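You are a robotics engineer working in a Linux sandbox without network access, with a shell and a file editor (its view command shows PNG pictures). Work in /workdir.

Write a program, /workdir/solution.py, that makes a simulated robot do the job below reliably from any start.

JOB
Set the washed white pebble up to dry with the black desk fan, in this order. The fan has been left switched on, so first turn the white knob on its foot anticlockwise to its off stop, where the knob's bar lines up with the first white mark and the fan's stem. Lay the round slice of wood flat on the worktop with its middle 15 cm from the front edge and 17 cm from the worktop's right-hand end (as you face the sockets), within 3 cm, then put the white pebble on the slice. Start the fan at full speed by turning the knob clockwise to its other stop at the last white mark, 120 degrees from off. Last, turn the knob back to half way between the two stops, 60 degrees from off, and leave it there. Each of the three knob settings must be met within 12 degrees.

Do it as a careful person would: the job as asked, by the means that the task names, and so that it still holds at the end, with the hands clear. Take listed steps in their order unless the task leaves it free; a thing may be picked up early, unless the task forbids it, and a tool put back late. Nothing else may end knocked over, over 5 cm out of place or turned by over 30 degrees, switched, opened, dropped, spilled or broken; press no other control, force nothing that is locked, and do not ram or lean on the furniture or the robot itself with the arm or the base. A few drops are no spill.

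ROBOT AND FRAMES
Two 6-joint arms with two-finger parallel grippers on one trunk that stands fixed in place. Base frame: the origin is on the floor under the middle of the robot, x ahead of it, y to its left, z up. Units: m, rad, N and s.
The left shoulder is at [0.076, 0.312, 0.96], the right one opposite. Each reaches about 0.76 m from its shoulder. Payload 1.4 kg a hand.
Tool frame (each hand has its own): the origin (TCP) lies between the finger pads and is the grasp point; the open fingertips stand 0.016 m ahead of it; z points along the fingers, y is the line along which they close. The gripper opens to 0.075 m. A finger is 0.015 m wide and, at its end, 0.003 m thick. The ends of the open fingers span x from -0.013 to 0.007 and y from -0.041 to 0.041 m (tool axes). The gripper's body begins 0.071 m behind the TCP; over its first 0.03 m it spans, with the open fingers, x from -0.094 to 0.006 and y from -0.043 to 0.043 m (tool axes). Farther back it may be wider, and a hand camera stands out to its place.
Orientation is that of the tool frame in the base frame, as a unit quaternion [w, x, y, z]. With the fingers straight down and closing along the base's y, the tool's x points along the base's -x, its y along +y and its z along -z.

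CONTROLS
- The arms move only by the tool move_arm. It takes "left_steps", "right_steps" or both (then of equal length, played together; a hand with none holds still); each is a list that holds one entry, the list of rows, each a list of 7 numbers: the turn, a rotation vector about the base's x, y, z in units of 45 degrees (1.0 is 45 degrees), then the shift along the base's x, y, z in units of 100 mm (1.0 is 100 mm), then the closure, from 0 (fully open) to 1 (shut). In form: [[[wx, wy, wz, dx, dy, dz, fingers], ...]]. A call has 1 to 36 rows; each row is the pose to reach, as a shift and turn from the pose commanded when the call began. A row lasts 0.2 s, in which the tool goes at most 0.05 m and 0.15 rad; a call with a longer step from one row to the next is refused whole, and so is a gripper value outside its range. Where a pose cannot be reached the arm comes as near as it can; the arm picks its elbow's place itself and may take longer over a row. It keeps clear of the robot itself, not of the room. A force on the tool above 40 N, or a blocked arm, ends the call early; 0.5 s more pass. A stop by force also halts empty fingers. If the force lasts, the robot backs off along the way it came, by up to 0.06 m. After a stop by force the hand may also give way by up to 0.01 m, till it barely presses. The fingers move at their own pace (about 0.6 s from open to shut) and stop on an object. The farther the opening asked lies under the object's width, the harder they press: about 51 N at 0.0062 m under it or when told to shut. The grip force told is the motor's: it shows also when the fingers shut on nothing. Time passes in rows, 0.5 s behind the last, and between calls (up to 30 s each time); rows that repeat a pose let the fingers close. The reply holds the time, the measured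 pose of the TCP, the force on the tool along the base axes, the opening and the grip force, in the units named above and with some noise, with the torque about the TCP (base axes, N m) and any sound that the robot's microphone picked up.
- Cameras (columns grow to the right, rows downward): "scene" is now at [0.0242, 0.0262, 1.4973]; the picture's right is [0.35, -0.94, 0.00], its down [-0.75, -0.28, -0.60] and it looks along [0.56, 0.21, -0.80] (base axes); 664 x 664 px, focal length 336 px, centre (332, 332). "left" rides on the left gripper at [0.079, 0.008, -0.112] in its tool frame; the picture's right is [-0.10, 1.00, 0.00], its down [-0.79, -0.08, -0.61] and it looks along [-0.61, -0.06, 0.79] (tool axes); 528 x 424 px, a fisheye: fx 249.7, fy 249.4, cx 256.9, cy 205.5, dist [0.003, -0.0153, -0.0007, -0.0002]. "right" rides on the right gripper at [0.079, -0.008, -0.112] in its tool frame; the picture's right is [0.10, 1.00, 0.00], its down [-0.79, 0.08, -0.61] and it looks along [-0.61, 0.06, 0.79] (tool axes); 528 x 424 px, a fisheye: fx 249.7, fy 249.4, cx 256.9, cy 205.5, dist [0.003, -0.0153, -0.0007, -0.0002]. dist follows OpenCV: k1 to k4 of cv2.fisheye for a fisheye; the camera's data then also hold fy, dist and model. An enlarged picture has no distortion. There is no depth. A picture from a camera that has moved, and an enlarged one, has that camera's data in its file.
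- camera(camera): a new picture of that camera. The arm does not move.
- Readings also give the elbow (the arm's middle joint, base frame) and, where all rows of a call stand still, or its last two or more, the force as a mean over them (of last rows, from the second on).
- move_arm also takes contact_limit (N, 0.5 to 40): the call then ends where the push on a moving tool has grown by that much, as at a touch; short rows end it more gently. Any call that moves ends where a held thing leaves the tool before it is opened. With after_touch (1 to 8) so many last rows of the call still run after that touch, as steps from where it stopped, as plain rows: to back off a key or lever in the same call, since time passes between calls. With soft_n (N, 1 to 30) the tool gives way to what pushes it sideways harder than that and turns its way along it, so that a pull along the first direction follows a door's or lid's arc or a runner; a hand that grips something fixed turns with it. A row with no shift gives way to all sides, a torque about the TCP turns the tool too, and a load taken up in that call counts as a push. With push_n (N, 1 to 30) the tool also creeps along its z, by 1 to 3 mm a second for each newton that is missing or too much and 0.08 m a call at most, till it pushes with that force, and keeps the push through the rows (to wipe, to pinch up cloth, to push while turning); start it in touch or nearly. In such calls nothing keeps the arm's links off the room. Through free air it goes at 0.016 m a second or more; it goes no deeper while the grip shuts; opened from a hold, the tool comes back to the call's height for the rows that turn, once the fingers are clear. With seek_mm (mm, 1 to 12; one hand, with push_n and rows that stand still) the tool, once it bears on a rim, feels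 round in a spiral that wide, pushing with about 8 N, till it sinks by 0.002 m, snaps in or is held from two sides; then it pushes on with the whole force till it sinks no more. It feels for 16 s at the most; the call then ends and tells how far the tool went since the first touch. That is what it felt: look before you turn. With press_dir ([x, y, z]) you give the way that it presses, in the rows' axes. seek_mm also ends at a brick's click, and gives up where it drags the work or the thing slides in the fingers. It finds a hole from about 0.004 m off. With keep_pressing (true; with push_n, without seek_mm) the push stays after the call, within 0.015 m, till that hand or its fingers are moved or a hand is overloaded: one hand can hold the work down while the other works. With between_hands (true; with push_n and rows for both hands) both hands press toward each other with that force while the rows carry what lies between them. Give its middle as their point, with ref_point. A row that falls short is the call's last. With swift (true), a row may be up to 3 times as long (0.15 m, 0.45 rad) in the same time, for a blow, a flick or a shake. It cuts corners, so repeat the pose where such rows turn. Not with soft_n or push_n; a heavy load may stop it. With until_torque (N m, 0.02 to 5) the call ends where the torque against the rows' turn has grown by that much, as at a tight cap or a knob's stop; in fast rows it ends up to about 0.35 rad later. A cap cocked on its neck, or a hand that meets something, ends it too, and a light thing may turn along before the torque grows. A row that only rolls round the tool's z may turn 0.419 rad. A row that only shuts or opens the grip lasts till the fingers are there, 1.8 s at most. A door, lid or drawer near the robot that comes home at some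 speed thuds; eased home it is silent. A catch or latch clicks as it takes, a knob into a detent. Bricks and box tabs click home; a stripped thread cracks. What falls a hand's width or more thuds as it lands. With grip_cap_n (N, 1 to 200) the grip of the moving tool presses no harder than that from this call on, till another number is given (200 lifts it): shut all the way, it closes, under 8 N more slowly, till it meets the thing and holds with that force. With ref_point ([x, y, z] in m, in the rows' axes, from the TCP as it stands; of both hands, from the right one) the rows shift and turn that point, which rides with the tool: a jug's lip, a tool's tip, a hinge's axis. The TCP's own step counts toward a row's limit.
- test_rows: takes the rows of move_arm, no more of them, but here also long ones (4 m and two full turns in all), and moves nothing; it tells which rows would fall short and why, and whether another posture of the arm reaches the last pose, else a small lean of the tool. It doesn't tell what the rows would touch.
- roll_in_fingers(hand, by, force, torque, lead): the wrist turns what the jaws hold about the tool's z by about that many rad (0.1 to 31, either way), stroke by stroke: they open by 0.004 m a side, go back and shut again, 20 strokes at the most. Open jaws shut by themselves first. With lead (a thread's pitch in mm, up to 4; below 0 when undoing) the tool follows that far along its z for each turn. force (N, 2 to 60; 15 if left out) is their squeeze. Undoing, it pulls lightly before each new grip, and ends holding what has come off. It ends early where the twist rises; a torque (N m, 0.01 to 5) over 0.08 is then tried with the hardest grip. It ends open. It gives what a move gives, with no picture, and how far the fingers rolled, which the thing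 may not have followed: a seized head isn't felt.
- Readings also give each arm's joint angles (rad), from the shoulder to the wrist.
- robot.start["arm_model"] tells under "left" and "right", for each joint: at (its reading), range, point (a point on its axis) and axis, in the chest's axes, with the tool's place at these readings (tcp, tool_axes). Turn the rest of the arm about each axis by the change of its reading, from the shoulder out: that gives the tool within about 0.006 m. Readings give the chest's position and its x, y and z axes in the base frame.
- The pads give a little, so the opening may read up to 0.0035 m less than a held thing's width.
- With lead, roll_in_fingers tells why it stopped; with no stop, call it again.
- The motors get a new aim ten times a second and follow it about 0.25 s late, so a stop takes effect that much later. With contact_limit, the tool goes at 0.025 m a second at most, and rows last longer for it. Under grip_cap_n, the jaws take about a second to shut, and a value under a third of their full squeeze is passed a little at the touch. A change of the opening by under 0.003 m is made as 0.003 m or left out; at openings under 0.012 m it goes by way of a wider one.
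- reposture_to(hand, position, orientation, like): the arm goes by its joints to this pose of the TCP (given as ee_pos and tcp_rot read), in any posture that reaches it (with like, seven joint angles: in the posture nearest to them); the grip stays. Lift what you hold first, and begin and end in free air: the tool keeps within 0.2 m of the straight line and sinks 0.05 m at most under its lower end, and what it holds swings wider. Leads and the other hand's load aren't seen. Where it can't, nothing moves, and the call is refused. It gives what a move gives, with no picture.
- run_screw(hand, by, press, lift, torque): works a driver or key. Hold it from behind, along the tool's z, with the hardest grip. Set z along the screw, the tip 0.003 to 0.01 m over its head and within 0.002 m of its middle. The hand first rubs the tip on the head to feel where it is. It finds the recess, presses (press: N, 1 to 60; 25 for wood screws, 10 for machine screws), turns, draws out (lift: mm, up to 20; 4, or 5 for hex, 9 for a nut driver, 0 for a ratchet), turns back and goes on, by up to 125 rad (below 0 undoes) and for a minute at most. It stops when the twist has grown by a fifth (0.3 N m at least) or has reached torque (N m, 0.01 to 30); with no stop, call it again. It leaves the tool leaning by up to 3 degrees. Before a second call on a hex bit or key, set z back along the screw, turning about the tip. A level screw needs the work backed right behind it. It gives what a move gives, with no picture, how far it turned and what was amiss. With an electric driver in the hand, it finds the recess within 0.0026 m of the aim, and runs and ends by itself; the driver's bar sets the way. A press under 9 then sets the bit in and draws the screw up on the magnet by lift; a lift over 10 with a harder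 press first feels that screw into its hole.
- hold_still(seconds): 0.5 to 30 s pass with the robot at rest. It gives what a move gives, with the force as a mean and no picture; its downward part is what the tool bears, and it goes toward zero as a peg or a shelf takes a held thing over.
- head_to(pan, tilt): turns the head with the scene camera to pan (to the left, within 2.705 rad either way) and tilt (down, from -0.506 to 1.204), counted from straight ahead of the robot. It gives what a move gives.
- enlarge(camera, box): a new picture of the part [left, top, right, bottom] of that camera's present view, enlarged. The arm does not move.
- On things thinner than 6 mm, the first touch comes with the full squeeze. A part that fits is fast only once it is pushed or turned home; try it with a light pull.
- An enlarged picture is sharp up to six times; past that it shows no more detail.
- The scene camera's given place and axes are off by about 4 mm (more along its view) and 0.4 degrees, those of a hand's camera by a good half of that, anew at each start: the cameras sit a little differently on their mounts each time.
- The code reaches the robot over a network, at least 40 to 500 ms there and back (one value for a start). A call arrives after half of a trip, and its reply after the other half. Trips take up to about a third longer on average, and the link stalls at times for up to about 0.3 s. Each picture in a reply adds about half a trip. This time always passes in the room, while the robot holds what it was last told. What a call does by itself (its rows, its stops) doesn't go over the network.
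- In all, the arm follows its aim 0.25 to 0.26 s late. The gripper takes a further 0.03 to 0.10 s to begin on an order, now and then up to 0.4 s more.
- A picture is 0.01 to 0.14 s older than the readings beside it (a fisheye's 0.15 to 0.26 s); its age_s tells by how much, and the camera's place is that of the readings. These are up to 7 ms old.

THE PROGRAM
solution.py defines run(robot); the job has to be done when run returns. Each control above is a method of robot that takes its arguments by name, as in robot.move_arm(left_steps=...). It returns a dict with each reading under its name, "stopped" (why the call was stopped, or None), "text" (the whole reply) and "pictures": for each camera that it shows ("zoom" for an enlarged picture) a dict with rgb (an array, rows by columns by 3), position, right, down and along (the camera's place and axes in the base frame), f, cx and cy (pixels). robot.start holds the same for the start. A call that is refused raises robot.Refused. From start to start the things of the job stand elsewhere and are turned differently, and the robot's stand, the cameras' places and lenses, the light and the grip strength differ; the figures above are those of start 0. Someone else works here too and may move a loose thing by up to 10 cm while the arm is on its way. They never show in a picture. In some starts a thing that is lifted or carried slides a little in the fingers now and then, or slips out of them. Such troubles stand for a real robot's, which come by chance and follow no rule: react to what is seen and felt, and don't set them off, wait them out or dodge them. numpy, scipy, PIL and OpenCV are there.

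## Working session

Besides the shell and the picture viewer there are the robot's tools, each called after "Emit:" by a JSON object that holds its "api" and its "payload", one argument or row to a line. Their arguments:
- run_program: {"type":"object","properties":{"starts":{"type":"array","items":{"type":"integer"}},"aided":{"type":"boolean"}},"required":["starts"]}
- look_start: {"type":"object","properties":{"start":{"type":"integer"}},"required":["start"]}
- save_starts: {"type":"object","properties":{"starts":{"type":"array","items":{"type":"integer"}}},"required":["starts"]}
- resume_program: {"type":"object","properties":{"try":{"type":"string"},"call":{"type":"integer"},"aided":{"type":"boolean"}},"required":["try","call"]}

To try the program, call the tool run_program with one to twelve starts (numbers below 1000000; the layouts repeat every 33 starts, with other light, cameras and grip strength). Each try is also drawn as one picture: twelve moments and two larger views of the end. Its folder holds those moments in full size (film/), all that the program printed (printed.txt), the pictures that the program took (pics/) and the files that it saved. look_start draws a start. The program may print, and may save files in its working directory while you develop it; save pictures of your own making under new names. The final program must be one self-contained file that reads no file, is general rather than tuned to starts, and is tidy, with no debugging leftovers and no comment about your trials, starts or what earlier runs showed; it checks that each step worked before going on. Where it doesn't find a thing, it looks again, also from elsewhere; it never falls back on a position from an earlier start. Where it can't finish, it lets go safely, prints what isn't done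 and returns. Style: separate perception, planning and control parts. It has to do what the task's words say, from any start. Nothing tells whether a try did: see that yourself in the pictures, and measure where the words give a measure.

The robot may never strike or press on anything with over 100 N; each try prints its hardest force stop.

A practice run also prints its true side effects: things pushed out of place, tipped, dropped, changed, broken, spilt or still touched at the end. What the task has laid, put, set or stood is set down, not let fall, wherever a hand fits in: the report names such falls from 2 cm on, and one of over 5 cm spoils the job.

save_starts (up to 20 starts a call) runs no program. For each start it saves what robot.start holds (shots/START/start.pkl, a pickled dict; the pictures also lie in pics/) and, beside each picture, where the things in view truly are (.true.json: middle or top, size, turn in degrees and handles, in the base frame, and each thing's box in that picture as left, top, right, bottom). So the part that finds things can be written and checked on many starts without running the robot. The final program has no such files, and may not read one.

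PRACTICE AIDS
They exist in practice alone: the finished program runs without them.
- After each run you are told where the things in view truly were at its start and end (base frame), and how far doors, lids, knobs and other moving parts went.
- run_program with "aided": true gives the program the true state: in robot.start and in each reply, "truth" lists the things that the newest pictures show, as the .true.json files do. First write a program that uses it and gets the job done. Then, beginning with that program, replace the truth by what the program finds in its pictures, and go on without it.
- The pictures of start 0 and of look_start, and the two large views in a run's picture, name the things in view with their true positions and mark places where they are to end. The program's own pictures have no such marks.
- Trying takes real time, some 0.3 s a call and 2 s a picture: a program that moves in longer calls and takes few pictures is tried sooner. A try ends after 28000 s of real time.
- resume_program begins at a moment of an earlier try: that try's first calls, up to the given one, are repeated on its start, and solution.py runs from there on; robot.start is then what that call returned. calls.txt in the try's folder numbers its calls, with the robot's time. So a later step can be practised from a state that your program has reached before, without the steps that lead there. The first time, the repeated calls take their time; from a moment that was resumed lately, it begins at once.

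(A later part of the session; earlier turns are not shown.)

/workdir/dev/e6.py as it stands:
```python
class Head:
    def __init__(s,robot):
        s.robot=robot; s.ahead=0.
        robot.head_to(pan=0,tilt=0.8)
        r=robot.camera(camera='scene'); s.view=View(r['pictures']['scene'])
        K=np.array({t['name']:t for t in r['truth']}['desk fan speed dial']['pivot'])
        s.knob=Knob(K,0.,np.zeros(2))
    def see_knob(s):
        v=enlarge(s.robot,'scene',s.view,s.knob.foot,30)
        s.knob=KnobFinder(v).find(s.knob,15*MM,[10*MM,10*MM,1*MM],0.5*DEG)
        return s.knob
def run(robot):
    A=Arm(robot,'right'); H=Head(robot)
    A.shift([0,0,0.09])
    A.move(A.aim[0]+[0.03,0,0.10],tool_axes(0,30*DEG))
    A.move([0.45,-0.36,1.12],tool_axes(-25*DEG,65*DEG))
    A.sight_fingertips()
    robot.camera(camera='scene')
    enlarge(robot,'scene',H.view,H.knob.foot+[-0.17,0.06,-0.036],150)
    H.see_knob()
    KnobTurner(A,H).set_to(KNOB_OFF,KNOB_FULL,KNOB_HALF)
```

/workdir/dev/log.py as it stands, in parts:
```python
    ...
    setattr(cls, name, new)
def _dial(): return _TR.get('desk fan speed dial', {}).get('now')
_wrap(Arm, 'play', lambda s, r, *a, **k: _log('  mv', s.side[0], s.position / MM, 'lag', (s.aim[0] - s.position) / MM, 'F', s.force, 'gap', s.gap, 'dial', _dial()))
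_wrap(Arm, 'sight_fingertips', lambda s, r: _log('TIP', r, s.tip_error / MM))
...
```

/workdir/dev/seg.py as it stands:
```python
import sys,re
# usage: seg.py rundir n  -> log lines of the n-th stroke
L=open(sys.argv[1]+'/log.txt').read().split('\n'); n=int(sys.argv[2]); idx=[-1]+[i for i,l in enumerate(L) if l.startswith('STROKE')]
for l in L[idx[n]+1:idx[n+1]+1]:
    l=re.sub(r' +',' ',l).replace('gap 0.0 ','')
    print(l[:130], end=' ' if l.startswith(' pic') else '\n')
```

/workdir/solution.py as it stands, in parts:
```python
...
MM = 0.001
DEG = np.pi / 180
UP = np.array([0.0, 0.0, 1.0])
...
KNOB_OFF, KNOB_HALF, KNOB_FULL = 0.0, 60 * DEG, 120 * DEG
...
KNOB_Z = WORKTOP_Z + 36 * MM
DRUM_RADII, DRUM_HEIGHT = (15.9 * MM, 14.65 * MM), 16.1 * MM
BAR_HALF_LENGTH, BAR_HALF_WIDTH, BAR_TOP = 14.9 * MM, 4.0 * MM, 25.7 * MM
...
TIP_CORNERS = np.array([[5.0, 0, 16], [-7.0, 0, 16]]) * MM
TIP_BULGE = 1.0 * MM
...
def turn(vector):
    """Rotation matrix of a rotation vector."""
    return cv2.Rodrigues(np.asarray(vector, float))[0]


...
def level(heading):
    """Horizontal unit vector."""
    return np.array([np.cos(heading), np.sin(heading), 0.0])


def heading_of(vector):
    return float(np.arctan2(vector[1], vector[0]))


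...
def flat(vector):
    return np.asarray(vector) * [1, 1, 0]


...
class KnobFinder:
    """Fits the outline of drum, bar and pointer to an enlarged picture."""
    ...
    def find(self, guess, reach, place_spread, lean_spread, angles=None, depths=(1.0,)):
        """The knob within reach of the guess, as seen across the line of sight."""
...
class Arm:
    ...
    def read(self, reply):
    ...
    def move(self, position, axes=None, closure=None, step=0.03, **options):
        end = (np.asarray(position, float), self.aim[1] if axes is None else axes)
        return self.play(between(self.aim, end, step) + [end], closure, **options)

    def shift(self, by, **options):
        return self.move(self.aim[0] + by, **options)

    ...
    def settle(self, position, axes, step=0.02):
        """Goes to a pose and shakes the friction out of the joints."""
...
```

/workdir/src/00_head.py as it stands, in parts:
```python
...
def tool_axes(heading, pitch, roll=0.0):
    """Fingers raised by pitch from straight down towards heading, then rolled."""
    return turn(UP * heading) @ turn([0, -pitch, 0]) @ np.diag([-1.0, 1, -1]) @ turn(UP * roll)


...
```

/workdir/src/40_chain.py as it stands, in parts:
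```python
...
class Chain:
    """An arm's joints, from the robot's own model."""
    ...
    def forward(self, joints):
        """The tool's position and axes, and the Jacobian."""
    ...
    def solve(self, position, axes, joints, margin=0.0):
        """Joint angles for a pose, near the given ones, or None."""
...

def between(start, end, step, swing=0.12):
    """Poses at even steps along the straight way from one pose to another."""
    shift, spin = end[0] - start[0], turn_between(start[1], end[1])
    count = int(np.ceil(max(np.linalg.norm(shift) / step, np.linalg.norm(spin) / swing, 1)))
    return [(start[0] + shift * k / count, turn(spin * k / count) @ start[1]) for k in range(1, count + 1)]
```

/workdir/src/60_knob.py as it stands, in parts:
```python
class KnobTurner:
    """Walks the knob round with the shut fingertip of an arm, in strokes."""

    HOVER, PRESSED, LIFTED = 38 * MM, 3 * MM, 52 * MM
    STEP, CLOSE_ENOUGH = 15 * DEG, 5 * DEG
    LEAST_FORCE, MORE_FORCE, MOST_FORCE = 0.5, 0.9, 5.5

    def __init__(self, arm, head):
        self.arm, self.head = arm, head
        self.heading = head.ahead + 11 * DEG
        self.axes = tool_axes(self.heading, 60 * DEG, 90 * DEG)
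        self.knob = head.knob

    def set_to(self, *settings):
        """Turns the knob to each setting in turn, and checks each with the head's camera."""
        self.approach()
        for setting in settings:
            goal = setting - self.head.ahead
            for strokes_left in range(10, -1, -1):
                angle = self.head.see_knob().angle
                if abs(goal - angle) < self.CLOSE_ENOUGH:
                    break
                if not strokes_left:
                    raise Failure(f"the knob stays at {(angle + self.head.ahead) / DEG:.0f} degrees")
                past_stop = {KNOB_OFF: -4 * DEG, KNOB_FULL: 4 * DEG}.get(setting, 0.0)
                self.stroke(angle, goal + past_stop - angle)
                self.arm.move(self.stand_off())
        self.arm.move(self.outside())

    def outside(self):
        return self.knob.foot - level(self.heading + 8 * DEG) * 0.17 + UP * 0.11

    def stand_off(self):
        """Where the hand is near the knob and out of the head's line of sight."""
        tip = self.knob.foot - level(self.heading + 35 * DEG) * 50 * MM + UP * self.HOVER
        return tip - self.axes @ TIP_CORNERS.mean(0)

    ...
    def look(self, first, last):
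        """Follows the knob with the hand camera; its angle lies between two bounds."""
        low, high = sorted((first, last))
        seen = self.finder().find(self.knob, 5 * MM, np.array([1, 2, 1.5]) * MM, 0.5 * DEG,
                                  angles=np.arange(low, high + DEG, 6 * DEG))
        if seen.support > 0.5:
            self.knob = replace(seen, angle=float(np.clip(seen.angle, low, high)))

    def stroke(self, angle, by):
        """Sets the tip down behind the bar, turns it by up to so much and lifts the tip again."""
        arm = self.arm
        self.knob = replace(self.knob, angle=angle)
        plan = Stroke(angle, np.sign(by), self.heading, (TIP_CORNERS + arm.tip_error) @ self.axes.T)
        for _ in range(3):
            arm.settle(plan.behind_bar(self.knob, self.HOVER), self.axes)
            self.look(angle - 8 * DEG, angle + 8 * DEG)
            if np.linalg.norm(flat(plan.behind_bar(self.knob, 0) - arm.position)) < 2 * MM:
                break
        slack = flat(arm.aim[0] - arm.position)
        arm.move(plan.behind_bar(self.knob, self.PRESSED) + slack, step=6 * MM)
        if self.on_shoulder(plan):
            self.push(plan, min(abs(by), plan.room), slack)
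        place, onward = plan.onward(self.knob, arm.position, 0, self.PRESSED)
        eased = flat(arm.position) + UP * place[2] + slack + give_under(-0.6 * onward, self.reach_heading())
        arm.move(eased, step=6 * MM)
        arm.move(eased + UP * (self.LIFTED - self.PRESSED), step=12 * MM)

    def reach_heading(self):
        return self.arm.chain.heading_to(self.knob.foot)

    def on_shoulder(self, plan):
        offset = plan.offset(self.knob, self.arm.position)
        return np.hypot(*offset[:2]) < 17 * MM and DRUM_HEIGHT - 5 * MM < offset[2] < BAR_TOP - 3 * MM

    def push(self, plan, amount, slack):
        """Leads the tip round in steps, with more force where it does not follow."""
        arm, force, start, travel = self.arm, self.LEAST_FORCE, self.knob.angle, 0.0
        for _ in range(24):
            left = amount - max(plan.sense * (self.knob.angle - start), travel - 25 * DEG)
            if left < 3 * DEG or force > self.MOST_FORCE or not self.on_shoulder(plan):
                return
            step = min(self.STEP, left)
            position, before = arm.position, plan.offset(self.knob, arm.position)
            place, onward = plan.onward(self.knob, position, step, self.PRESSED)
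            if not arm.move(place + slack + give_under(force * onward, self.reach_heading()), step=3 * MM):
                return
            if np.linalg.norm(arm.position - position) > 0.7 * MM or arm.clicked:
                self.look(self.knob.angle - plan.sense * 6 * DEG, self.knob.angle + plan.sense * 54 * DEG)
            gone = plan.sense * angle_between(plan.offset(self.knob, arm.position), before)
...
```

View /workdir/view/a.jpg

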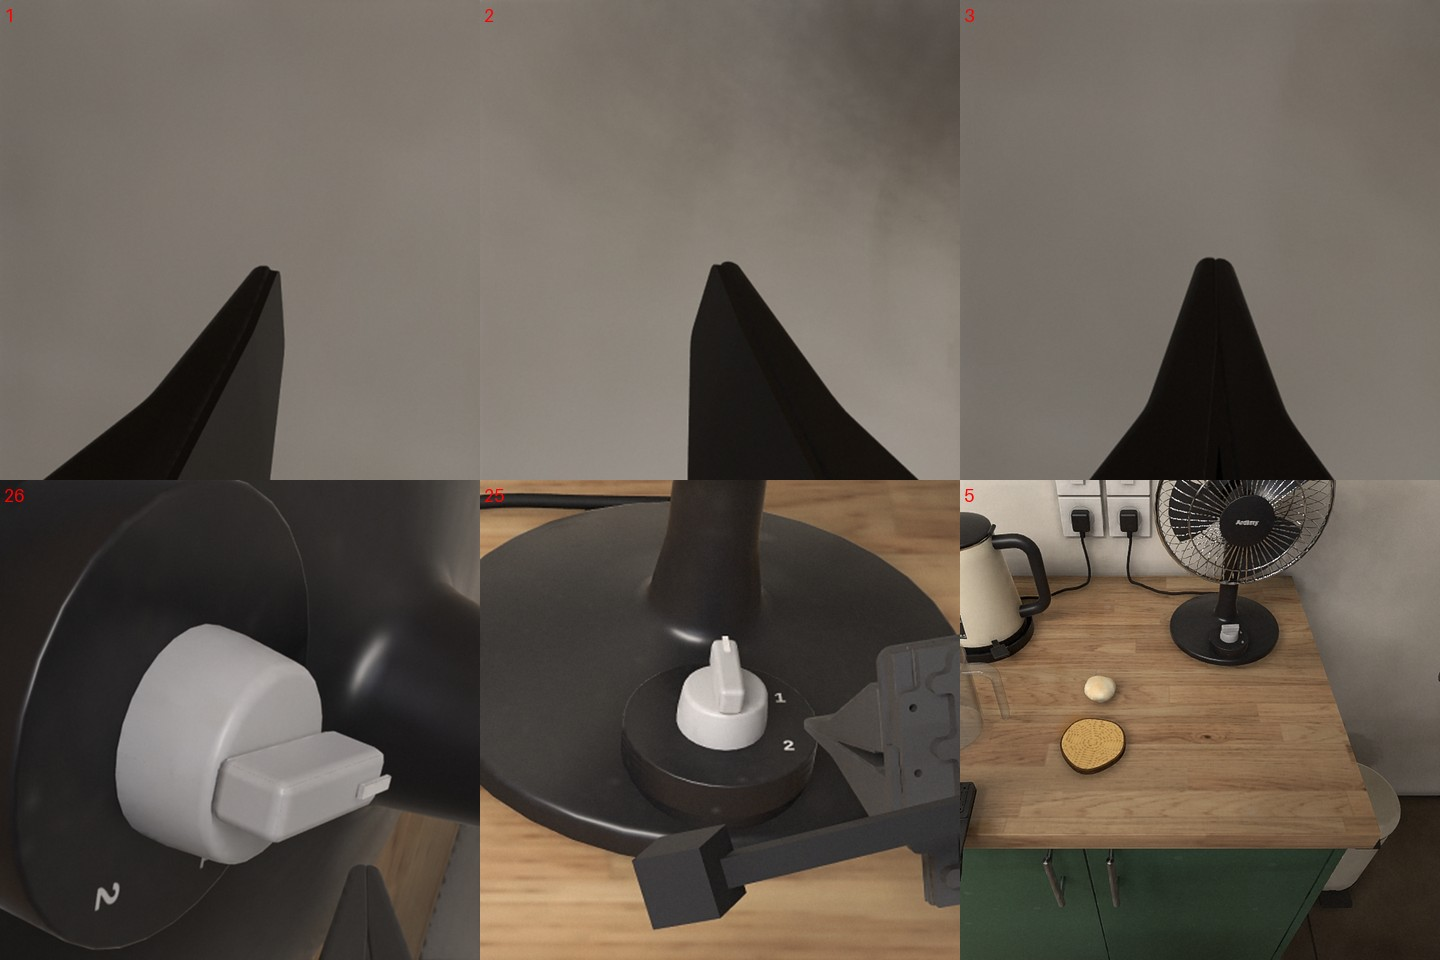

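```bash
cd /workdir && cat > src/42_stroke.py <<'EOF'
class Stroke:
    """One push on a half of the knob's bar, with the fingertip on the drum's shoulder.

    The tip is a narrow blade, one corner of which (the anchor) is kept at a
    lever along the bar.  While the blade's outer corner leads, that is the
    anchor, and the stroke ends before the blade lies flat across the axis.
    """

    LEVER = 8.5 * MM

    def __init__(self, angle, sense, heading, corners):
        """sense: 1 is clockwise.  corners: the blade's left and right, from the TCP."""
        self.sense, self.corners = sense, corners
        outer, inner = corners if sense > 0 else corners[::-1]
        skew = sense * (90 * DEG - heading - angle)
        self.anchor, self.room = (outer, skew - 8 * DEG) if skew > 22 * DEG else (inner, np.inf)

    def directions(self, knob):
        """Out along the pushed half of the bar, and square to it."""
        return -self.sense * level(-knob.angle), level(90 * DEG - knob.angle)

    def behind_bar(self, knob, gap, height):
        """The TCP for a tip that is a gap short of the bar, at a height over the knob's foot."""
        along, push = self.directions(knob)
        out = along * (self.LEVER - MM)
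        blade = flat(np.linspace(*self.corners, 25) - self.anchor) + out
        lead = (blade[blade @ along <= BAR_HALF_LENGTH] @ push).max()
        back = BAR_HALF_WIDTH + TIP_BULGE + gap + 0.6 * lead
        return knob.foot + out - push * back + UP * height - self.anchor

    def offset(self, knob, tcp):
        """The anchor as seen from the knob's foot."""
        return tcp + self.anchor - knob.foot

    def at_lever(self, knob, tcp, height):
        """The TCP moved along the bar to the lever, and up or down to a height."""
        along, offset = self.directions(knob)[0], self.offset(knob, tcp)
        return tcp + along * (self.LEVER - offset @ along) + UP * (height - offset[2])


EOF
python - <<'EOF'
p='/workdir/src/40_chain.py'; s=open(p).read()
a=s.index("def between(")
s=s[:a].rstrip('\n')+'''

    def leaning(self, position, axes, direction, distance, force):
        """The aim that takes the tool a distance on against a force.

        The arm is stiff along its reach and soft across it.  What is asked
        across it is left to the first joint, and where the push goes mainly
        that way the reach is hardly changed, lest the tool skid.
        """
        reach = position - self.points[0]
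        along = level(heading_of(reach))
        sideways = (direction @ np.cross(UP, along)) * (distance + 7 * MM * force)
        swing = turn(UP * sideways / (reach @ along))
        reach = reach + along * (direction @ along) ** 3 * (distance + 1.2 * MM * force)
        return self.points[0] + swing @ reach, swing @ axes


'''+s[a:]
open(p,'w').write(s)
p='/workdir/src/60_knob.py'; s=open(p).read()
a=s.index("    def stroke(")
s=s[:a]+'''    def stroke(self, angle, by):
        """Sets the tip down behind the bar, turns it by up to so much and lifts the tip again."""
        arm = self.arm
        self.knob = replace(self.knob, angle=angle)
        plan = Stroke(angle, np.sign(by), self.heading, (TIP_CORNERS + arm.tip_error) @ self.axes.T)
        for _ in range(4):
            arm.settle(plan.behind_bar(self.knob, self.gap, self.HOVER), self.axes)
            self.look(angle - 8 * DEG, angle + 8 * DEG)
            if np.linalg.norm(flat(plan.behind_bar(self.knob, self.gap, 0) - arm.position)) < 2 * MM:
                break
        slack = flat(arm.aim[0] - arm.position)
        arm.move(plan.behind_bar(self.knob, self.gap, self.PRESSED) + slack, step=6 * MM)
        if self.on_shoulder(plan):
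            self.push(plan, min(abs(by), plan.room), slack)
        else:
            on_bar = plan.offset(self.knob, arm.position)[2] > DRUM_HEIGHT
            self.gap = np.clip(self.gap + (1 if on_bar else -1) * MM, 2 * MM, 7 * MM)
        rest = arm.position + slack + UP * (self.PRESSED - plan.offset(self.knob, arm.position)[2])
        arm.move(*arm.chain.leaning(rest, self.axes, -plan.directions(self.knob)[1], 1.5 * MM, 0.3), step=6 * MM)
        arm.shift(UP * (self.LIFTED - self.PRESSED), step=12 * MM)

    def on_shoulder(self, plan):
        offset = plan.offset(self.knob, self.arm.position)
        return np.hypot(*offset[:2]) < 18 * MM and DRUM_HEIGHT - 4 * MM < offset[2] < BAR_TOP - 4 * MM

    def push(self, plan, amount, slack):
        """Leads the tip round in steps, with more force where it does not follow."""
        arm, force, start, travel = self.arm, self.LEAST_FORCE, self.knob.angle, 0.0
        for _ in range(24):
            left = amount - max(plan.sense * (self.knob.angle - start), travel - 30 * DEG)
            if left < 3 * DEG or force > self.MOST_FORCE or not self.on_shoulder(plan):
                return
            step, direction = min(self.STEP, left), plan.directions(self.knob)[1]
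            position, before = arm.position, plan.offset(self.knob, arm.position)
            hold = plan.at_lever(self.knob, position, self.PRESSED) + slack
            if not arm.move(*arm.chain.leaning(hold, self.axes, direction, step * plan.LEVER, force), step=4 * MM):
                return
            if np.linalg.norm(arm.position - position) > 0.7 * MM or arm.clicked:
                self.look(self.knob.angle - plan.sense * 6 * DEG, self.knob.angle + plan.sense * 54 * DEG)
            gone = (plan.offset(self.knob, arm.position) - before) @ direction / plan.LEVER
            travel += gone
            force = force + self.MORE_FORCE if gone < step / 3 else max(force - self.MORE_FORCE * gone / step, self.LEAST_FORCE)


'''
s=s.replace("        self.knob = head.knob\n\n    def set_to","        self.knob = head.knob\n        self.gap = 4 * MM\n\n    def set_to")
s=s.replace("self.arm.move(self.stand_off())\n        self.arm.move(self.outside())","self.arm.move(self.stand_off(), self.axes)\n        self.arm.move(self.outside())")
s=s.replace("MOST_FORCE = 0.5, 0.9, 5.5","MOST_FORCE = 0.5, 0.9, 6.0")
open(p,'w').write(s)
p='/workdir/dev/e6.py'; s=open(p).read()
s=s.replace("s.knob=KnobFinder(v).find(s.knob,15*MM,[10*MM,10*MM,1*MM],0.5*DEG)","s.knob.foot[2]=KNOB_Z; s.knob.lean[:]=0\n        s.knob=KnobFinder(v).find(s.knob,15*MM,[10*MM,10*MM,0.5*MM],0.5*DEG)")
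s=s.replace("    KnobTurner(A,H).set_to(KNOB_OFF,KNOB_FULL,KNOB_HALF)","    try: KnobTurner(A,H).set_to(KNOB_OFF,KNOB_FULL,KNOB_HALF)\n    except Failure as f: print(f)").replace("range(10, -1","range(5, -1")
open(p,'w').write(s)
EOF
cat src/*.py dev/e6.py dev/log.py | sed 's/range(10, -1/range(5, -1/' > solution.py; cd /tmp && python -c "import sys; sys.path.insert(0,'/workdir'); import solution"
```

```text
(no output)
```

Emit:
{"api": "run_program", "payload": {
  "starts": [1,2,3,4],
  "aided": true
}}

```text
start 1: the program ran to its end; ended at 265 s after 176 calls; force stops 0; side effects: none; picture: runs/013_start1/film.png
truly, at the start (base frame, m): desk fan speed dial middle [0.713, -0.13, 0.957], turned to 85.0 degrees (shut 0.0, open 120.0); wood plaque middle [0.493, 0.114, 0.916], turned -169.0 degrees; spot before the fan top [0.498, -0.13, 0.91], turned 0.0 degrees; white quartz pebble middle [0.606, 0.086, 0.926], turned -21.0 degrees; measuring jug middle [0.528, 0.31, 0.982], turned -90.0 degrees; kettle switch middle [0.671, 0.273, 0.948], turned to 0.0 degrees (shut 0.0, open 14.0); left cupboard door middle [0.397, 0.311, 0.51], turned to 0.0 degrees (shut 0.0, open 94.0); right cupboard door middle [0.397, -0.082, 0.51], turned to 0.0 degrees (shut 0.0, open 94.0)
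truly, at the end (base frame, m): desk fan speed dial middle [0.713, -0.13, 0.957], turned to 0.0 degrees (shut 0.0, open 120.0); wood plaque middle [0.493, 0.114, 0.916], turned -169.0 degrees; spot before the fan top [0.498, -0.13, 0.91], turned 0.0 degrees; white quartz pebble middle [0.606, 0.086, 0.926], turned -21.0 degrees; desk fan middle [0.783, -0.13, 1.109], turned -90.0 degrees; desk fan vanes middle [0.741, -0.13, 1.175], turned to 23959.6 degrees (shut 0.0, open 180.0); measuring jug middle [0.528, 0.31, 0.982], turned -90.0 degrees; desk fan cord middle [0.918, -0.003, 0.934]; desk fan plug middle [0.956, 0.055, 1.05], turned -90.0 degrees; kettle switch middle [0.671, 0.273, 0.948], turned to 0.0 degrees (shut 0.0, open 14.0); left cupboard door middle [0.397, 0.311, 0.51], turned to 0.0 degrees (shut 0.0, open 94.0); fan socket switch middle [0.954, 0.055, 1.137], turned to 7.0 degrees (shut -7.0, open 7.0); kettle base plug middle [0.956, 0.15, 1.05], turned -90.0 degrees; kettle base cord middle [0.909, 0.206, 0.934]
truly, parts that move: desk fan speed dial turns from 0 (shut) to 120 (open) degrees: 85 at the start, -0 to 85 on the way, 0 at the end; kettle switch turns from 0 (shut) to 14 (open) degrees: 0 at the start, 0 to 0 on the way, 0 at the end; left cupboard door turns from 0 (shut) to 94 (open) degrees: 0 at the start, 0 to 0 on the way, 0 at the end; right cupboard door turns from 0 (shut) to 94 (open) degrees: 0 at the start, 0 to 0 on the way, 0 at the end; desk fan vanes turns from 0 (shut) to 180 (open) degrees: 55.8 at the start, 55.8 to 23959.6 on the way, 23959.6 at the end; fan socket switch turns from -7 (shut) to 7 (open) degrees: 7 at the start, 7 to 7 on the way, 7 at the end; kettle socket switch turns from -7 (shut) to 7 (open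) degrees: 7 at the start, 7 to 7 on the way, 7 at the end
the knob stays at 3 degrees

start 2: the program ran to its end; ended at 213 s after 159 calls; force stops 0; side effects: none; picture: runs/013_start2/film.png
truly, at the start (base frame, m): desk fan speed dial middle [0.713, -0.13, 0.957], turned to 85.0 degrees (shut 0.0, open 120.0); wood plaque middle [0.495, 0.098, 0.916], turned 77.0 degrees; spot before the fan top [0.498, -0.13, 0.91], turned 0.0 degrees; white quartz pebble middle [0.604, 0.095, 0.926], turned -90.0 degrees; measuring jug middle [0.528, 0.31, 0.982], turned -90.0 degrees; kettle switch middle [0.671, 0.273, 0.948], turned to 0.0 degrees (shut 0.0, open 14.0); left cupboard door middle [0.397, 0.311, 0.51], turned to 0.0 degrees (shut 0.0, open 94.0); right cupboard door middle [0.397, -0.082, 0.51], turned to 0.0 degrees (shut 0.0, open 94.0)
truly, at the end (base frame, m): desk fan speed dial middle [0.713, -0.13, 0.957], turned to 0.1 degrees (shut 0.0, open 120.0); wood plaque middle [0.495, 0.098, 0.916], turned 77.0 degrees; spot before the fan top [0.498, -0.13, 0.91], turned 0.0 degrees; white quartz pebble middle [0.604, 0.095, 0.926], turned -90.0 degrees; desk fan middle [0.783, -0.13, 1.109], turned -90.0 degrees; desk fan vanes middle [0.741, -0.13, 1.175], turned to 20469.3 degrees (shut 0.0, open 180.0); measuring jug middle [0.528, 0.31, 0.982], turned -90.0 degrees; desk fan cord middle [0.918, -0.003, 0.934]; desk fan plug middle [0.956, 0.055, 1.05], turned -90.0 degrees; kettle switch middle [0.671, 0.273, 0.948], turned to 0.0 degrees (shut 0.0, open 14.0); left cupboard door middle [0.397, 0.311, 0.51], turned to 0.0 degrees (shut 0.0, open 94.0); fan socket switch middle [0.954, 0.055, 1.137], turned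 to 7.0 degrees (shut -7.0, open 7.0); kettle base plug middle [0.956, 0.15, 1.05], turned -90.0 degrees; kettle base cord middle [0.909, 0.206, 0.934]
truly, parts that move: desk fan speed dial turns from 0 (shut) to 120 (open) degrees: 85 at the start, -0 to 85 on the way, 0.1 at the end; kettle switch turns from 0 (shut) to 14 (open) degrees: 0 at the start, 0 to 0 on the way, 0 at the end; left cupboard door turns from 0 (shut) to 94 (open) degrees: 0 at the start, 0 to 0 on the way, 0 at the end; right cupboard door turns from 0 (shut) to 94 (open) degrees: 0 at the start, 0 to 0 on the way, 0 at the end; desk fan vanes turns from 0 (shut) to 180 (open) degrees: 55.8 at the start, 55.8 to 20469.3 on the way, 20469.3 at the end; fan socket switch turns from -7 (shut) to 7 (open) degrees: 7 at the start, 7 to 7 on the way, 7 at the end; kettle socket switch turns from -7 (shut) to 7 (open) degrees: 7 at the start, 7 to 7 on the way, 7 at the end
the knob stays at 0 degrees

start 3: the program ran to its end; ended at 281 s after 191 calls; force stops 0; side effects: none; picture: runs/013_start3/film.png
truly, at the start (base frame, m): desk fan speed dial middle [0.663, -0.18, 0.957], turned to 85.0 degrees (shut 0.0, open 120.0); wood plaque middle [0.401, 0.078, 0.916], turned 48.0 degrees; spot before the fan top [0.448, -0.18, 0.91], turned 0.0 degrees; white quartz pebble middle [0.553, 0.017, 0.926], turned -123.0 degrees; measuring jug middle [0.478, 0.26, 0.982], turned -90.0 degrees; desk fan middle [0.733, -0.18, 1.109], turned -90.0 degrees
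truly, at the end (base frame, m): desk fan speed dial middle [0.663, -0.18, 0.957], turned to 0.7 degrees (shut 0.0, open 120.0); wood plaque middle [0.401, 0.078, 0.916], turned 48.0 degrees; spot before the fan top [0.448, -0.18, 0.91], turned 0.0 degrees; white quartz pebble middle [0.553, 0.017, 0.926], turned -123.0 degrees; desk fan middle [0.733, -0.18, 1.109], turned -90.0 degrees; desk fan vanes middle [0.691, -0.18, 1.175], turned to 23049.8 degrees (shut 0.0, open 180.0); desk fan cord middle [0.868, -0.053, 0.934]; measuring jug middle [0.478, 0.26, 0.982], turned -90.0 degrees; desk fan plug middle [0.906, 0.005, 1.05], turned -90.0 degrees; fan socket switch middle [0.904, 0.005, 1.137], turned to 7.0 degrees (shut -7.0, open 7.0); kettle base plug middle [0.906, 0.1, 1.05], turned -90.0 degrees; kettle switch middle [0.621, 0.223, 0.948], turned to 0.0 degrees (shut 0.0, open 14.0); kettle base cord middle [0.859, 0.156, 0.934]; kettle socket switch middle [0.904, 0.1, 1.137], turned to 7.0 degrees (shut -7.0, open 7.0)
truly, parts that move: desk fan speed dial turns from 0 (shut) to 120 (open) degrees: 85 at the start, -0 to 85 on the way, 0.7 at the end; desk fan vanes turns from 0 (shut) to 180 (open) degrees: 55.8 at the start, 55.8 to 23049.8 on the way, 23049.8 at the end; fan socket switch turns from -7 (shut) to 7 (open) degrees: 7 at the start, 7 to 7 on the way, 7 at the end; kettle switch turns from 0 (shut) to 14 (open) degrees: 0 at the start, 0 to 0 on the way, 0 at the end; kettle socket switch turns from -7 (shut) to 7 (open) degrees: 7 at the start, 7 to 7 on the way, 7 at the end
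the knob stays at 4 degrees

start 4: the program ran to its end; ended at 217 s after 179 calls; force stops 0; side effects: none; picture: runs/013_start4/film.png
truly, at the start (base frame, m): desk fan speed dial middle [0.713, -0.13, 0.957], turned to 85.0 degrees (shut 0.0, open 120.0); wood plaque middle [0.407, 0.062, 0.916], turned -167.0 degrees; spot before the fan top [0.498, -0.13, 0.91], turned 0.0 degrees; white quartz pebble middle [0.592, 0.044, 0.926], turned -138.0 degrees; measuring jug middle [0.528, 0.31, 0.982], turned -90.0 degrees; kettle switch middle [0.671, 0.273, 0.948], turned to 0.0 degrees (shut 0.0, open 14.0); left cupboard door middle [0.397, 0.311, 0.51], turned to 0.0 degrees (shut 0.0, open 94.0); right cupboard door middle [0.397, -0.082, 0.51], turned to 0.0 degrees (shut 0.0, open 94.0)
truly, at the end (base frame, m): desk fan speed dial middle [0.713, -0.13, 0.957], turned to 0.4 degrees (shut 0.0, open 120.0); wood plaque middle [0.407, 0.062, 0.916], turned -167.0 degrees; spot before the fan top [0.498, -0.13, 0.91], turned 0.0 degrees; white quartz pebble middle [0.592, 0.044, 0.926], turned -138.0 degrees; desk fan middle [0.783, -0.13, 1.109], turned -90.0 degrees; desk fan vanes middle [0.741, -0.13, 1.175], turned to 14651.4 degrees (shut 0.0, open 180.0); measuring jug middle [0.528, 0.31, 0.982], turned -90.0 degrees; desk fan cord middle [0.918, -0.003, 0.934]; desk fan plug middle [0.956, 0.055, 1.05], turned -90.0 degrees; kettle switch middle [0.671, 0.273, 0.948], turned to 0.0 degrees (shut 0.0, open 14.0); fan socket switch middle [0.954, 0.055, 1.137], turned to 7.0 degrees (shut -7.0, open 7.0); left cupboard door middle [0.397, 0.311, 0.51], turned to 0.0 degrees (shut 0.0, open 94.0); kettle base plug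 middle [0.956, 0.15, 1.05], turned -90.0 degrees; kettle base cord middle [0.909, 0.206, 0.934]
truly, parts that move: desk fan speed dial turns from 0 (shut) to 120 (open) degrees: 85 at the start, -0 to 85 on the way, 0.4 at the end; kettle switch turns from 0 (shut) to 14 (open) degrees: 0 at the start, 0 to 0 on the way, 0 at the end; left cupboard door turns from 0 (shut) to 94 (open) degrees: 0 at the start, 0 to 0 on the way, 0 at the end; right cupboard door turns from 0 (shut) to 94 (open) degrees: 0 at the start, 0 to 0 on the way, 0 at the end; desk fan vanes turns from 0 (shut) to 180 (open) degrees: 55.8 at the start, 55.8 to 14651.4 on the way, 14651.4 at the end; fan socket switch turns from -7 (shut) to 7 (open) degrees: 7 at the start, 7 to 7 on the way, 7 at the end; kettle socket switch turns from -7 (shut) to 7 (open) degrees: 7 at the start, 7 to 7 on the way, 7 at the end
the knob stays at 0 degrees
```

```bash
cd /workdir && cat > dev/ks.sh <<'EOF'
for d in runs/$1_*; do echo -n "$d: "; grep "^TIP\|^STROKE\|stopped\|reach" $d/log.txt | sed 's/STROKE from //; s/ -> true /→/; s/ by /:/' | cut -c1-100 | tr '\n' '|'; echo; done
EOF
sh dev/ks.sh 013
```

```text
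runs/013_start1: TIP True [-0.4 -0.9 -0.9]|81:-85→0.2|-2:126→0.3|3:121→0.2|3:121→0.7|-1:125→0.2|3:121→0.0|
runs/013_start2: TIP True [ 0.5  1.1 -3.4]|85:-89→-0.0|-0:124→0.7|1:123→0.0|-0:124→0.7|1:123→0.7|1:123→0.1|
runs/013_start3: TIP True [ 4.8  0.1 -1. ]|91:-95→-0.0|-2:126→0.6|3:121→0.0|-1:125→0.1|3:121→0.4|3:121→0.7|
runs/013_start4: TIP True [ 0.7  2.4 -3.8]|85:-89→-0.0|0:124→0.0|-0:124→0.3|0:124→0.1|-0:124→0.7|1:123→0.4|
```

```bash
cd /workdir && python dev/seg.py runs/013_start1 1 | tail -17; python dev/seg.py runs/013_start4 2 | tail -15
```

```text
 mv r [ 696.5 -141.8 966.3] lag [ -1.5 3. -12.9] F [-4. -0.8 1.2] dial 0.1
 pic 22 enlarge right KNOB seen -1 0.75 true 0.1 foot [ 715.1 -129.3 941.8] a [-6.9 -4.7] b [ -5.5 -17.2] h 16.4
 mv r [ 696.5 -141.6 966.4] lag [ -1.3 5.2 -13.2] F [-0.8 -1.7 1.9] dial 0.2
 mv r [ 697. -141. 966.6] lag [ -3.4 10.7 -13.4] F [-4.6 -2.7 1.1] dial 0.3
 pic 23 enlarge right KNOB seen -1 0.74 true 0.3 foot [ 714.8 -128.6 941.9] a [-6.1 -4. ] b [ -5.5 -17.3] h 16.7
 mv r [ 697.4 -140. 966.4] lag [ -5.6 16.2 -13.2] F [-4.8 -3.7 1.2] dial 0.5
 pic 24 enlarge right KNOB seen -1 0.75 true 0.5 foot [ 714.9 -127.7 941.8] a [-5.6 -3.6] b [ -5.5 -17.3] h 16.6
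 mv r [ 697.7 -139.3 966.5] lag [ -7.6 22.4 -13.3] F [-1.5 -3.4 2.1] dial 0.7
 pic 25 enlarge right KNOB seen -0 0.74 true 0.8 foot [ 714.7 -127.2 941.8] a [-5. -3.1] b [ -5.5 -17.3] h 16.7
 mv r [ 698.5 -138.8 966.3] lag [-10.3 28.4 -13.1] F [-6.2 -6.5 1.2] dial 0.9
 pic 26 enlarge right KNOB seen -0 0.75 true 0.9 foot [ 714.6 -127.1 942.3] a [-4.1 -2.3] b [ -5.3 -17.1] h 16.0
 mv r [ 698.8 -138. 966.7] lag [-12.5 34. -13.1] F [-4.6 -5.6 1.6] dial 1.0
 pic 27 enlarge right KNOB seen -0 0.75 true 1.0 foot [ 714.7 -126.4 941.6] a [-3.8 -2.1] b [ -5.3 -17.2] h 17.1
 mv r [ 698.9 -137.5 966.7] lag [-14.4 40.1 -13.7] F [ 0.9 -5.3 1.8] dial 1.0
 mv r [ 702.8 -142.9 966.4] lag [ -1.6 2. -13.4] F [-6.1 -0.2 0.5] dial 0.0
 mv r [ 701.7 -142.1 988. ] lag [-0.5 1.2 14. ] F [ 6.9 0.7 -2.3] dial 0.3
STROKE from -2 by 126 -> true 0.3
 mv r [ 698.9 -142.5 959.9] lag [ -2.7 7. -13.5] F [-1.3 -1.4 2.7] dial 0.3
 pic 34 enlarge right KNOB seen -1 0.75 true 0.3 foot [ 717. -128.9 939. ] a [-7.7 -5.5] b [ -5.6 -17.5] h 17.1
 mv r [ 699.1 -142.6 959.8] lag [ -1.9 5.3 -13.8] F [-3.9 -1.6 1.4] dial 0.4
 mv r [ 699.6 -141.9 959.6] lag [ -4. 10.5 -13.6] F [-4.6 -1.6 1.8] dial 0.7
 pic 35 enlarge right KNOB seen -1 0.74 true 0.7 foot [ 717. -128.5 938.5] a [-6.9 -4.8] b [ -5.5 -17.4] h 17.3
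 mv r [ 699.7 -141.2 959.5] lag [ -5.7 16.4 -13.9] F [-4.5 -3.1 2. ] dial 0.8
 pic 36 enlarge right KNOB seen -1 0.75 true 0.8 foot [ 716.8 -128.2 938.7] a [-6.6 -4.6] b [ -5.3 -17.1] h 17.0
 mv r [ 700.1 -140.5 959.5] lag [ -7.9 22.3 -13.8] F [-3.6 -4.4 2.2] dial 1.1
 pic 37 enlarge right KNOB seen -0 0.74 true 1.1 foot [ 716.6 -127.6 938.6] a [-5.9 -3.9] b [ -5.3 -17.2] h 17.1
 mv r [ 700.5 -139.8 959.3] lag [-10.3 28.1 -13.6] F [-9.1 -6.7 0.4] dial 1.3
 pic 38 enlarge right KNOB seen -0 0.74 true 1.3 foot [ 716.9 -126.8 938.3] a [-5.7 -3.9] b [ -5.6 -17.4] h 17.2
 mv r [ 700.8 -139.5 959.4] lag [-12.1 34.4 -14.1] F [-6.4 -5.5 1.9] dial 1.5
 mv r [ 703.7 -145.3 959.4] lag [ -1.4 1. -14.1] F [-3.9 0.2 1.8] dial 0.0
 mv r [ 702.6 -144.9 979.5] lag [-0.3 0.6 14.8] F [-0.5 0.3 -2.4] dial 0.3
STROKE from -0 by 124 -> true 0.3
```

```bash
cd /workdir && cat > dev/kid.py <<'EOF'
import pickle,numpy as np,sys,glob
sys.path.insert(0,'/tmp'); 
exec(open('src/00_head.py').read()); exec(open('src/40_chain.py').read())
np.set_printoptions(precision=2,suppress=True,linewidth=200)
st=pickle.load(open('shots/0/start.pkl','rb')); C=Chain(st,'right')
q0=C.solve(np.array([0.68,-0.5,0.98]),tool_axes(-20*DEG,60*DEG,90*DEG),np.array([0,0.7,1.3,0.1,1.6,1.6]))
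A=[];b=[]
for f in glob.glob('runs/009_*/id.pkl'):
    for tag,qc,qm,qj,F in pickle.load(open(f,'rb')):
        J=C.forward(q0+qm)[2]; M=np.linalg.inv(J.T)[:3]*(qm-qc); A.append(M); b.append(F)
A=np.vstack(A); b=np.concatenate(b); k=np.linalg.lstsq(A,b,rcond=None)[0]; print(k,np.std(b),np.std(b-A@k))
# reach by heading
for K in [(0.663,0.02),(0.713,0.02),(0.713,-0.13),(0.663,-0.18),(0.713,-0.18)]:
    out=[]
    for az in (-20,-15,-10,-5,0,5,11,20,25,30):
        R=tool_axes(az*DEG,60*DEG,90*DEG); ok=True
        for d in ([0.012,0.01,0.0],[0.012,0.01,0.05],[-0.05,-0.04,0.04]):
            q=C.solve(np.r_[K,0.946]+d-R[:,2]*0.016,R,np.array([0.3,0.7,1.3,0.1,1.6,1.6]),0.02); ok&=q is not None
        out.append(f'{az}:{"y" if ok else "-"}')
    print(K,*out)
R=tool_axes(11*DEG,60*DEG,90*DEG); q=C.solve(np.array([0.697,-0.141,0.966]),R,np.array([0.3,0.7,1.3,0.1,1.6,1.6])); print(q); print(C.forward(q)[2])
EOF
python dev/kid.py; python - <<'EOF'
import json,collections
c=collections.Counter()
for i in range(33):
    T={t['name']:t for t in json.load(open(f'/workdir/shots/{i}/pics/000_scene.true.json'))['things']}
    if 'desk fan speed dial' in T: c[tuple(T['desk fan speed dial']['pivot'][:2])]+=1; print(i,T['desk fan speed dial']['pivot'][:2],end='; ')
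print(c)
EOF
```

```text
[ 46.46  39.26  41.58 -26.25  -2.62  15.97] 3.1277025384479282 2.1495401414595676
(0.663, 0.02) -20:- -15:- -10:y -5:y 0:y 5:y 11:y 20:y 25:y 30:y
(0.713, 0.02) -20:- -15:- -10:- -5:- 0:- 5:- 11:- 20:- 25:- 30:-
(0.713, -0.13) -20:y -15:y -10:y -5:y 0:y 5:y 11:y 20:y 25:y 30:y
(0.663, -0.18) -20:y -15:y -10:y -5:y 0:y 5:y 11:y 20:y 25:y 30:y
(0.713, -0.18) -20:y -15:y -10:y -5:y 0:y 5:y 11:y 20:y 25:y 30:y
[0.17 0.77 1.3  0.03 1.55 1.56]
[[-0.16  0.01 -0.18 -0.12  0.07  0.02]
 [ 0.64  0.   -0.03 -0.02 -0.16  0.  ]
 [ 0.   -0.63 -0.45 -0.21 -0.02  0.04]
 [ 0.   -0.17 -0.17 -0.17 -0.49  0.85]
 [ 0.    0.99  0.99  0.99 -0.09  0.17]
 [ 1.    0.   -0.   -0.   -0.87 -0.5 ]]
0 [0.663, 0.02]; 1 [0.713, -0.13]; 2 [0.713, -0.13]; 3 [0.663, -0.18]; 4 [0.713, -0.13]; 5 [0.663, -0.03]; 6 [0.713, -0.13]; 7 [0.713, -0.13]; 8 [0.713, -0.13]; 9 [0.713, -0.13]; 10 [0.663, -0.03]; 11 [0.713, -0.13]; 12 [0.713, -0.13]; 13 [0.663, -0.03]; 14 [0.663, -0.03]; 15 [0.663, -0.08]; 16 [0.663, -0.08]; 17 [0.663, -0.03]; 18 [0.713, -0.03]; 19 [0.663, -0.08]; 20 [0.713, -0.13]; 21 [0.713, -0.13]; 22 [0.713, -0.13]; 23 [0.713, -0.13]; 24 [0.663, -0.08]; 25 [0.663, -0.08]; 26 [0.713, -0.13]; 27 [0.663, -0.03]; 28 [0.663, -0.08]; 29 [0.663, -0.18]; 30 [0.663, -0.08]; 31 [0.663, -0.03]; 32 [0.663, -0.13]; Counter({(0.713, -0.13): 14, (0.663, -0.03): 7, (0.663, -0.08): 7, (0.663, -0.18): 2, (0.663, 0.02): 1, (0.713, -0.03): 1, (0.663, -0.13): 1})
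```

```bash
cd /workdir && python - <<'EOF'
p='/workdir/src/42_stroke.py'; s=open(p).read()
s=s.replace("    LEVER = 8.5 * MM\n\n","")
s=s.replace("else (inner, np.inf)\n","else (inner, np.inf)\n        self.lever = np.interp(skew / DEG, [45, 75], [8.5, 11]) * MM\n")
s=s.replace("out = along * (self.LEVER - MM)","out = along * (self.lever + 7 * MM) / 2")
a=s.index("    def at_lever")
s=s[:a]+'''    def off_lever(self, knob, tcp):
        """The shift along the bar that brings the anchor to its lever."""
        along = self.directions(knob)[0]
        return along * (self.lever - self.offset(knob, tcp) @ along)


'''
open(p,'w').write(s)
p='/workdir/src/60_knob.py'; s=open(p).read()
s=s.replace("plan.LEVER","plan.lever")
s=s.replace("""        rest = arm.position + slack + UP * (self.PRESSED - plan.offset(self.knob, arm.position)[2])
        arm.move(*arm.chain.leaning(rest, self.axes,""","""        arm.move(*arm.chain.leaning(self.pressed(plan) + slack, self.axes,""")
s=s.replace("""    def on_shoulder(""",'''    def pressed(self, plan):
        """The aim that keeps the tip where it is and bears it down on the shoulder."""
        return self.arm.position + UP * (self.PRESSED - plan.offset(self.knob, self.arm.position)[2])

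    def on_shoulder(''')
s=s.replace("""            hold = plan.at_lever(self.knob, position, self.PRESSED) + slack
""","""            drift = plan.off_lever(self.knob, position)
            trim = np.clip(0.8 * trim + 0.7 * drift, -6 * MM, 6 * MM)
            hold = self.pressed(plan) + slack + drift + trim
""")
s=s.replace("        for _ in range(24):\n","        trim = np.zeros(3)\n        for _ in range(24):\n")
open(p,'w').write(s)
p='/workdir/dev/log.py'; s=open(p).read()
s=s.replace("'F', s.force,","'dq', _dq(s), 'F', s.force,")
s=s.replace("def _dial()","""def _dq(s):
    a, b = s.chain.solve(*s.aim, s.joints), s.chain.solve(s.position, s.axes, s.joints)
    return None if a is None or b is None else np.round((a - b) * 1000).astype(int)
def _dial()""")
open(p,'w').write(s)
EOF
cat src/*.py dev/e6.py dev/log.py | sed 's/range(10, -1/range(5, -1/' > solution.py; cd /tmp && python -c "import sys; sys.path.insert(0,'/workdir'); import solution"
```

```text
(no output)
```

Emit:
{"api": "run_program", "payload": {
  "starts": [1,18,3],
  "aided": true
}}

```text
start 1: the program ran to its end; ended at 218 s after 146 calls; force stops 0; side effects: none; picture: runs/014_start1/film.png
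truly, at the start (base frame, m): desk fan speed dial middle [0.713, -0.13, 0.957], turned to 85.0 degrees (shut 0.0, open 120.0); wood plaque middle [0.493, 0.114, 0.916], turned -169.0 degrees; spot before the fan top [0.498, -0.13, 0.91], turned 0.0 degrees; white quartz pebble middle [0.606, 0.086, 0.926], turned -21.0 degrees; measuring jug middle [0.528, 0.31, 0.982], turned -90.0 degrees; kettle switch middle [0.671, 0.273, 0.948], turned to 0.0 degrees (shut 0.0, open 14.0); left cupboard door middle [0.397, 0.311, 0.51], turned to 0.0 degrees (shut 0.0, open 94.0); right cupboard door middle [0.397, -0.082, 0.51], turned to 0.0 degrees (shut 0.0, open 94.0)
truly, at the end (base frame, m): desk fan speed dial middle [0.713, -0.13, 0.957], turned to 59.7 degrees (shut 0.0, open 120.0); wood plaque middle [0.493, 0.114, 0.916], turned -169.0 degrees; spot before the fan top [0.498, -0.13, 0.91], turned 0.0 degrees; white quartz pebble middle [0.606, 0.086, 0.926], turned -21.0 degrees; desk fan vanes middle [0.741, -0.13, 1.175], turned to 454902.0 degrees (shut 0.0, open 180.0); desk fan middle [0.783, -0.13, 1.109], turned -90.0 degrees; measuring jug middle [0.528, 0.31, 0.982], turned -90.0 degrees; kettle switch middle [0.671, 0.273, 0.948], turned to 0.0 degrees (shut 0.0, open 14.0); left cupboard door middle [0.397, 0.311, 0.51], turned to 0.0 degrees (shut 0.0, open 94.0); desk fan cord middle [0.918, -0.003, 0.934]
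truly, parts that move: desk fan speed dial turns from 0 (shut) to 120 (open) degrees: 85 at the start, -0 to 120 on the way, 59.7 at the end; kettle switch turns from 0 (shut) to 14 (open) degrees: 0 at the start, 0 to 0 on the way, 0 at the end; left cupboard door turns from 0 (shut) to 94 (open) degrees: 0 at the start, 0 to 0 on the way, 0 at the end; right cupboard door turns from 0 (shut) to 94 (open) degrees: 0 at the start, 0 to 0 on the way, 0 at the end; desk fan vanes turns from 0 (shut) to 180 (open) degrees: 55.8 at the start, 55.8 to 454902 on the way, 454902 at the end; fan socket switch turns from -7 (shut) to 7 (open) degrees: 7 at the start, 7 to 7 on the way, 7 at the end; kettle socket switch turns from -7 (shut) to 7 (open) degrees: 7 at the start, 7 to 7 on the way, 7 at the end

start 18: the program ran to its end; ended at 208 s after 176 calls; force stops 0; side effects: none; picture: runs/014_start18/film.png
truly, at the start (base frame, m): desk fan speed dial middle [0.713, -0.03, 0.957], turned to 85.0 degrees (shut 0.0, open 120.0); wood plaque middle [0.445, 0.047, 0.916], turned 161.0 degrees; spot before the fan top [0.498, -0.03, 0.91], turned 0.0 degrees; white quartz pebble middle [0.585, 0.164, 0.926], turned -153.0 degrees; measuring jug middle [0.528, 0.41, 0.982], turned -90.0 degrees; kettle switch middle [0.671, 0.373, 0.948], turned to 0.0 degrees (shut 0.0, open 14.0); left cupboard door middle [0.397, 0.411, 0.51], turned to 0.0 degrees (shut 0.0, open 94.0); right cupboard door middle [0.397, 0.018, 0.51], turned to 0.0 degrees (shut 0.0, open 94.0)
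truly, at the end (base frame, m): desk fan speed dial middle [0.713, -0.03, 0.957], turned to 59.8 degrees (shut 0.0, open 120.0); wood plaque middle [0.445, 0.047, 0.916], turned 161.0 degrees; spot before the fan top [0.498, -0.03, 0.91], turned 0.0 degrees; white quartz pebble middle [0.585, 0.164, 0.926], turned -153.0 degrees; desk fan vanes middle [0.741, -0.03, 1.175], turned to 328597.3 degrees (shut 0.0, open 180.0); desk fan middle [0.783, -0.03, 1.109], turned -90.0 degrees; measuring jug middle [0.528, 0.41, 0.982], turned -90.0 degrees; kettle switch middle [0.671, 0.373, 0.948], turned to 0.0 degrees (shut 0.0, open 14.0); left cupboard door middle [0.397, 0.411, 0.51], turned to 0.0 degrees (shut 0.0, open 94.0); desk fan cord middle [0.918, 0.097, 0.934]; right cupboard door middle [0.397, 0.018, 0.51], turned to 0.0 degrees (shut 0.0, open 94.0)
truly, parts that move: desk fan speed dial turns from 0 (shut) to 120 (open) degrees: 85 at the start, -0 to 120 on the way, 59.8 at the end; kettle switch turns from 0 (shut) to 14 (open) degrees: 0 at the start, 0 to 0 on the way, 0 at the end; left cupboard door turns from 0 (shut) to 94 (open) degrees: 0 at the start, 0 to 0 on the way, 0 at the end; right cupboard door turns from 0 (shut) to 94 (open) degrees: 0 at the start, 0 to 0 on the way, 0 at the end; desk fan vanes turns from 0 (shut) to 180 (open) degrees: 55.8 at the start, 55.8 to 328597 on the way, 328597 at the end; fan socket switch turns from -7 (shut) to 7 (open) degrees: 7 at the start, 7 to 7 on the way, 7 at the end; kettle socket switch turns from -7 (shut) to 7 (open) degrees: 7 at the start, 7 to 7 on the way, 7 at the end

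start 3: the program ran to its end; ended at 177 s after 122 calls; force stops 0; side effects: none; picture: runs/014_start3/film.png
truly, at the start (base frame, m): desk fan speed dial middle [0.663, -0.18, 0.957], turned to 85.0 degrees (shut 0.0, open 120.0); wood plaque middle [0.401, 0.078, 0.916], turned 48.0 degrees; spot before the fan top [0.448, -0.18, 0.91], turned 0.0 degrees; white quartz pebble middle [0.553, 0.017, 0.926], turned -123.0 degrees; measuring jug middle [0.478, 0.26, 0.982], turned -90.0 degrees; desk fan middle [0.733, -0.18, 1.109], turned -90.0 degrees
truly, at the end (base frame, m): desk fan speed dial middle [0.663, -0.18, 0.957], turned to 120.0 degrees (shut 0.0, open 120.0); wood plaque middle [0.401, 0.078, 0.916], turned 48.0 degrees; spot before the fan top [0.448, -0.18, 0.91], turned 0.0 degrees; white quartz pebble middle [0.553, 0.017, 0.926], turned -123.0 degrees; desk fan middle [0.733, -0.18, 1.109], turned -90.0 degrees; desk fan vanes middle [0.691, -0.18, 1.175], turned to 308282.0 degrees (shut 0.0, open 180.0); desk fan cord middle [0.868, -0.053, 0.934]; measuring jug middle [0.478, 0.26, 0.982], turned -90.0 degrees; desk fan plug middle [0.906, 0.005, 1.05], turned -90.0 degrees; fan socket switch middle [0.904, 0.005, 1.137], turned to 7.0 degrees (shut -7.0, open 7.0); kettle base plug middle [0.906, 0.1, 1.05], turned -90.0 degrees; kettle switch middle [0.621, 0.223, 0.948], turned to 0.0 degrees (shut 0.0, open 14.0); kettle base cord middle [0.859, 0.156, 0.934]
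truly, parts that move: desk fan speed dial turns from 0 (shut) to 120 (open) degrees: 85 at the start, -0 to 120 on the way, 120 at the end; desk fan vanes turns from 0 (shut) to 180 (open) degrees: 55.8 at the start, 55.8 to 308282 on the way, 308282 at the end; fan socket switch turns from -7 (shut) to 7 (open) degrees: 7 at the start, 7 to 7 on the way, 7 at the end; kettle switch turns from 0 (shut) to 14 (open) degrees: 0 at the start, 0 to 0 on the way, 0 at the end; kettle socket switch turns from -7 (shut) to 7 (open) degrees: 7 at the start, 7 to 7 on the way, 7 at the end
the knob stays at 125 degrees
```

```bash
cd /workdir && sh dev/ks.sh 014
```

```text
runs/014_start1: TIP True [-0.6 -0.9 -1. ]|81:-85→0.7|-1:125→59.8|55:69→77.8|74:50→119.4|116:-56→82.5|83:-23→59.6|
runs/014_start18: TIP True [ 5.2 -3.1 -1.8]|85:-89→76.3|77:-81→-0.0|-1:125→12.4|13:111→60.3|60:64→120.0|121:-61→82.7|83:-23→82.1|83:-23→59.8|
runs/014_start3: TIP True [ 4.8  0.1 -0.9]|91:-95→0.1|3:121→72.4|76:48→119.7|125:-1→120.0|125:-1→120.0|125:-1→120.0|
```

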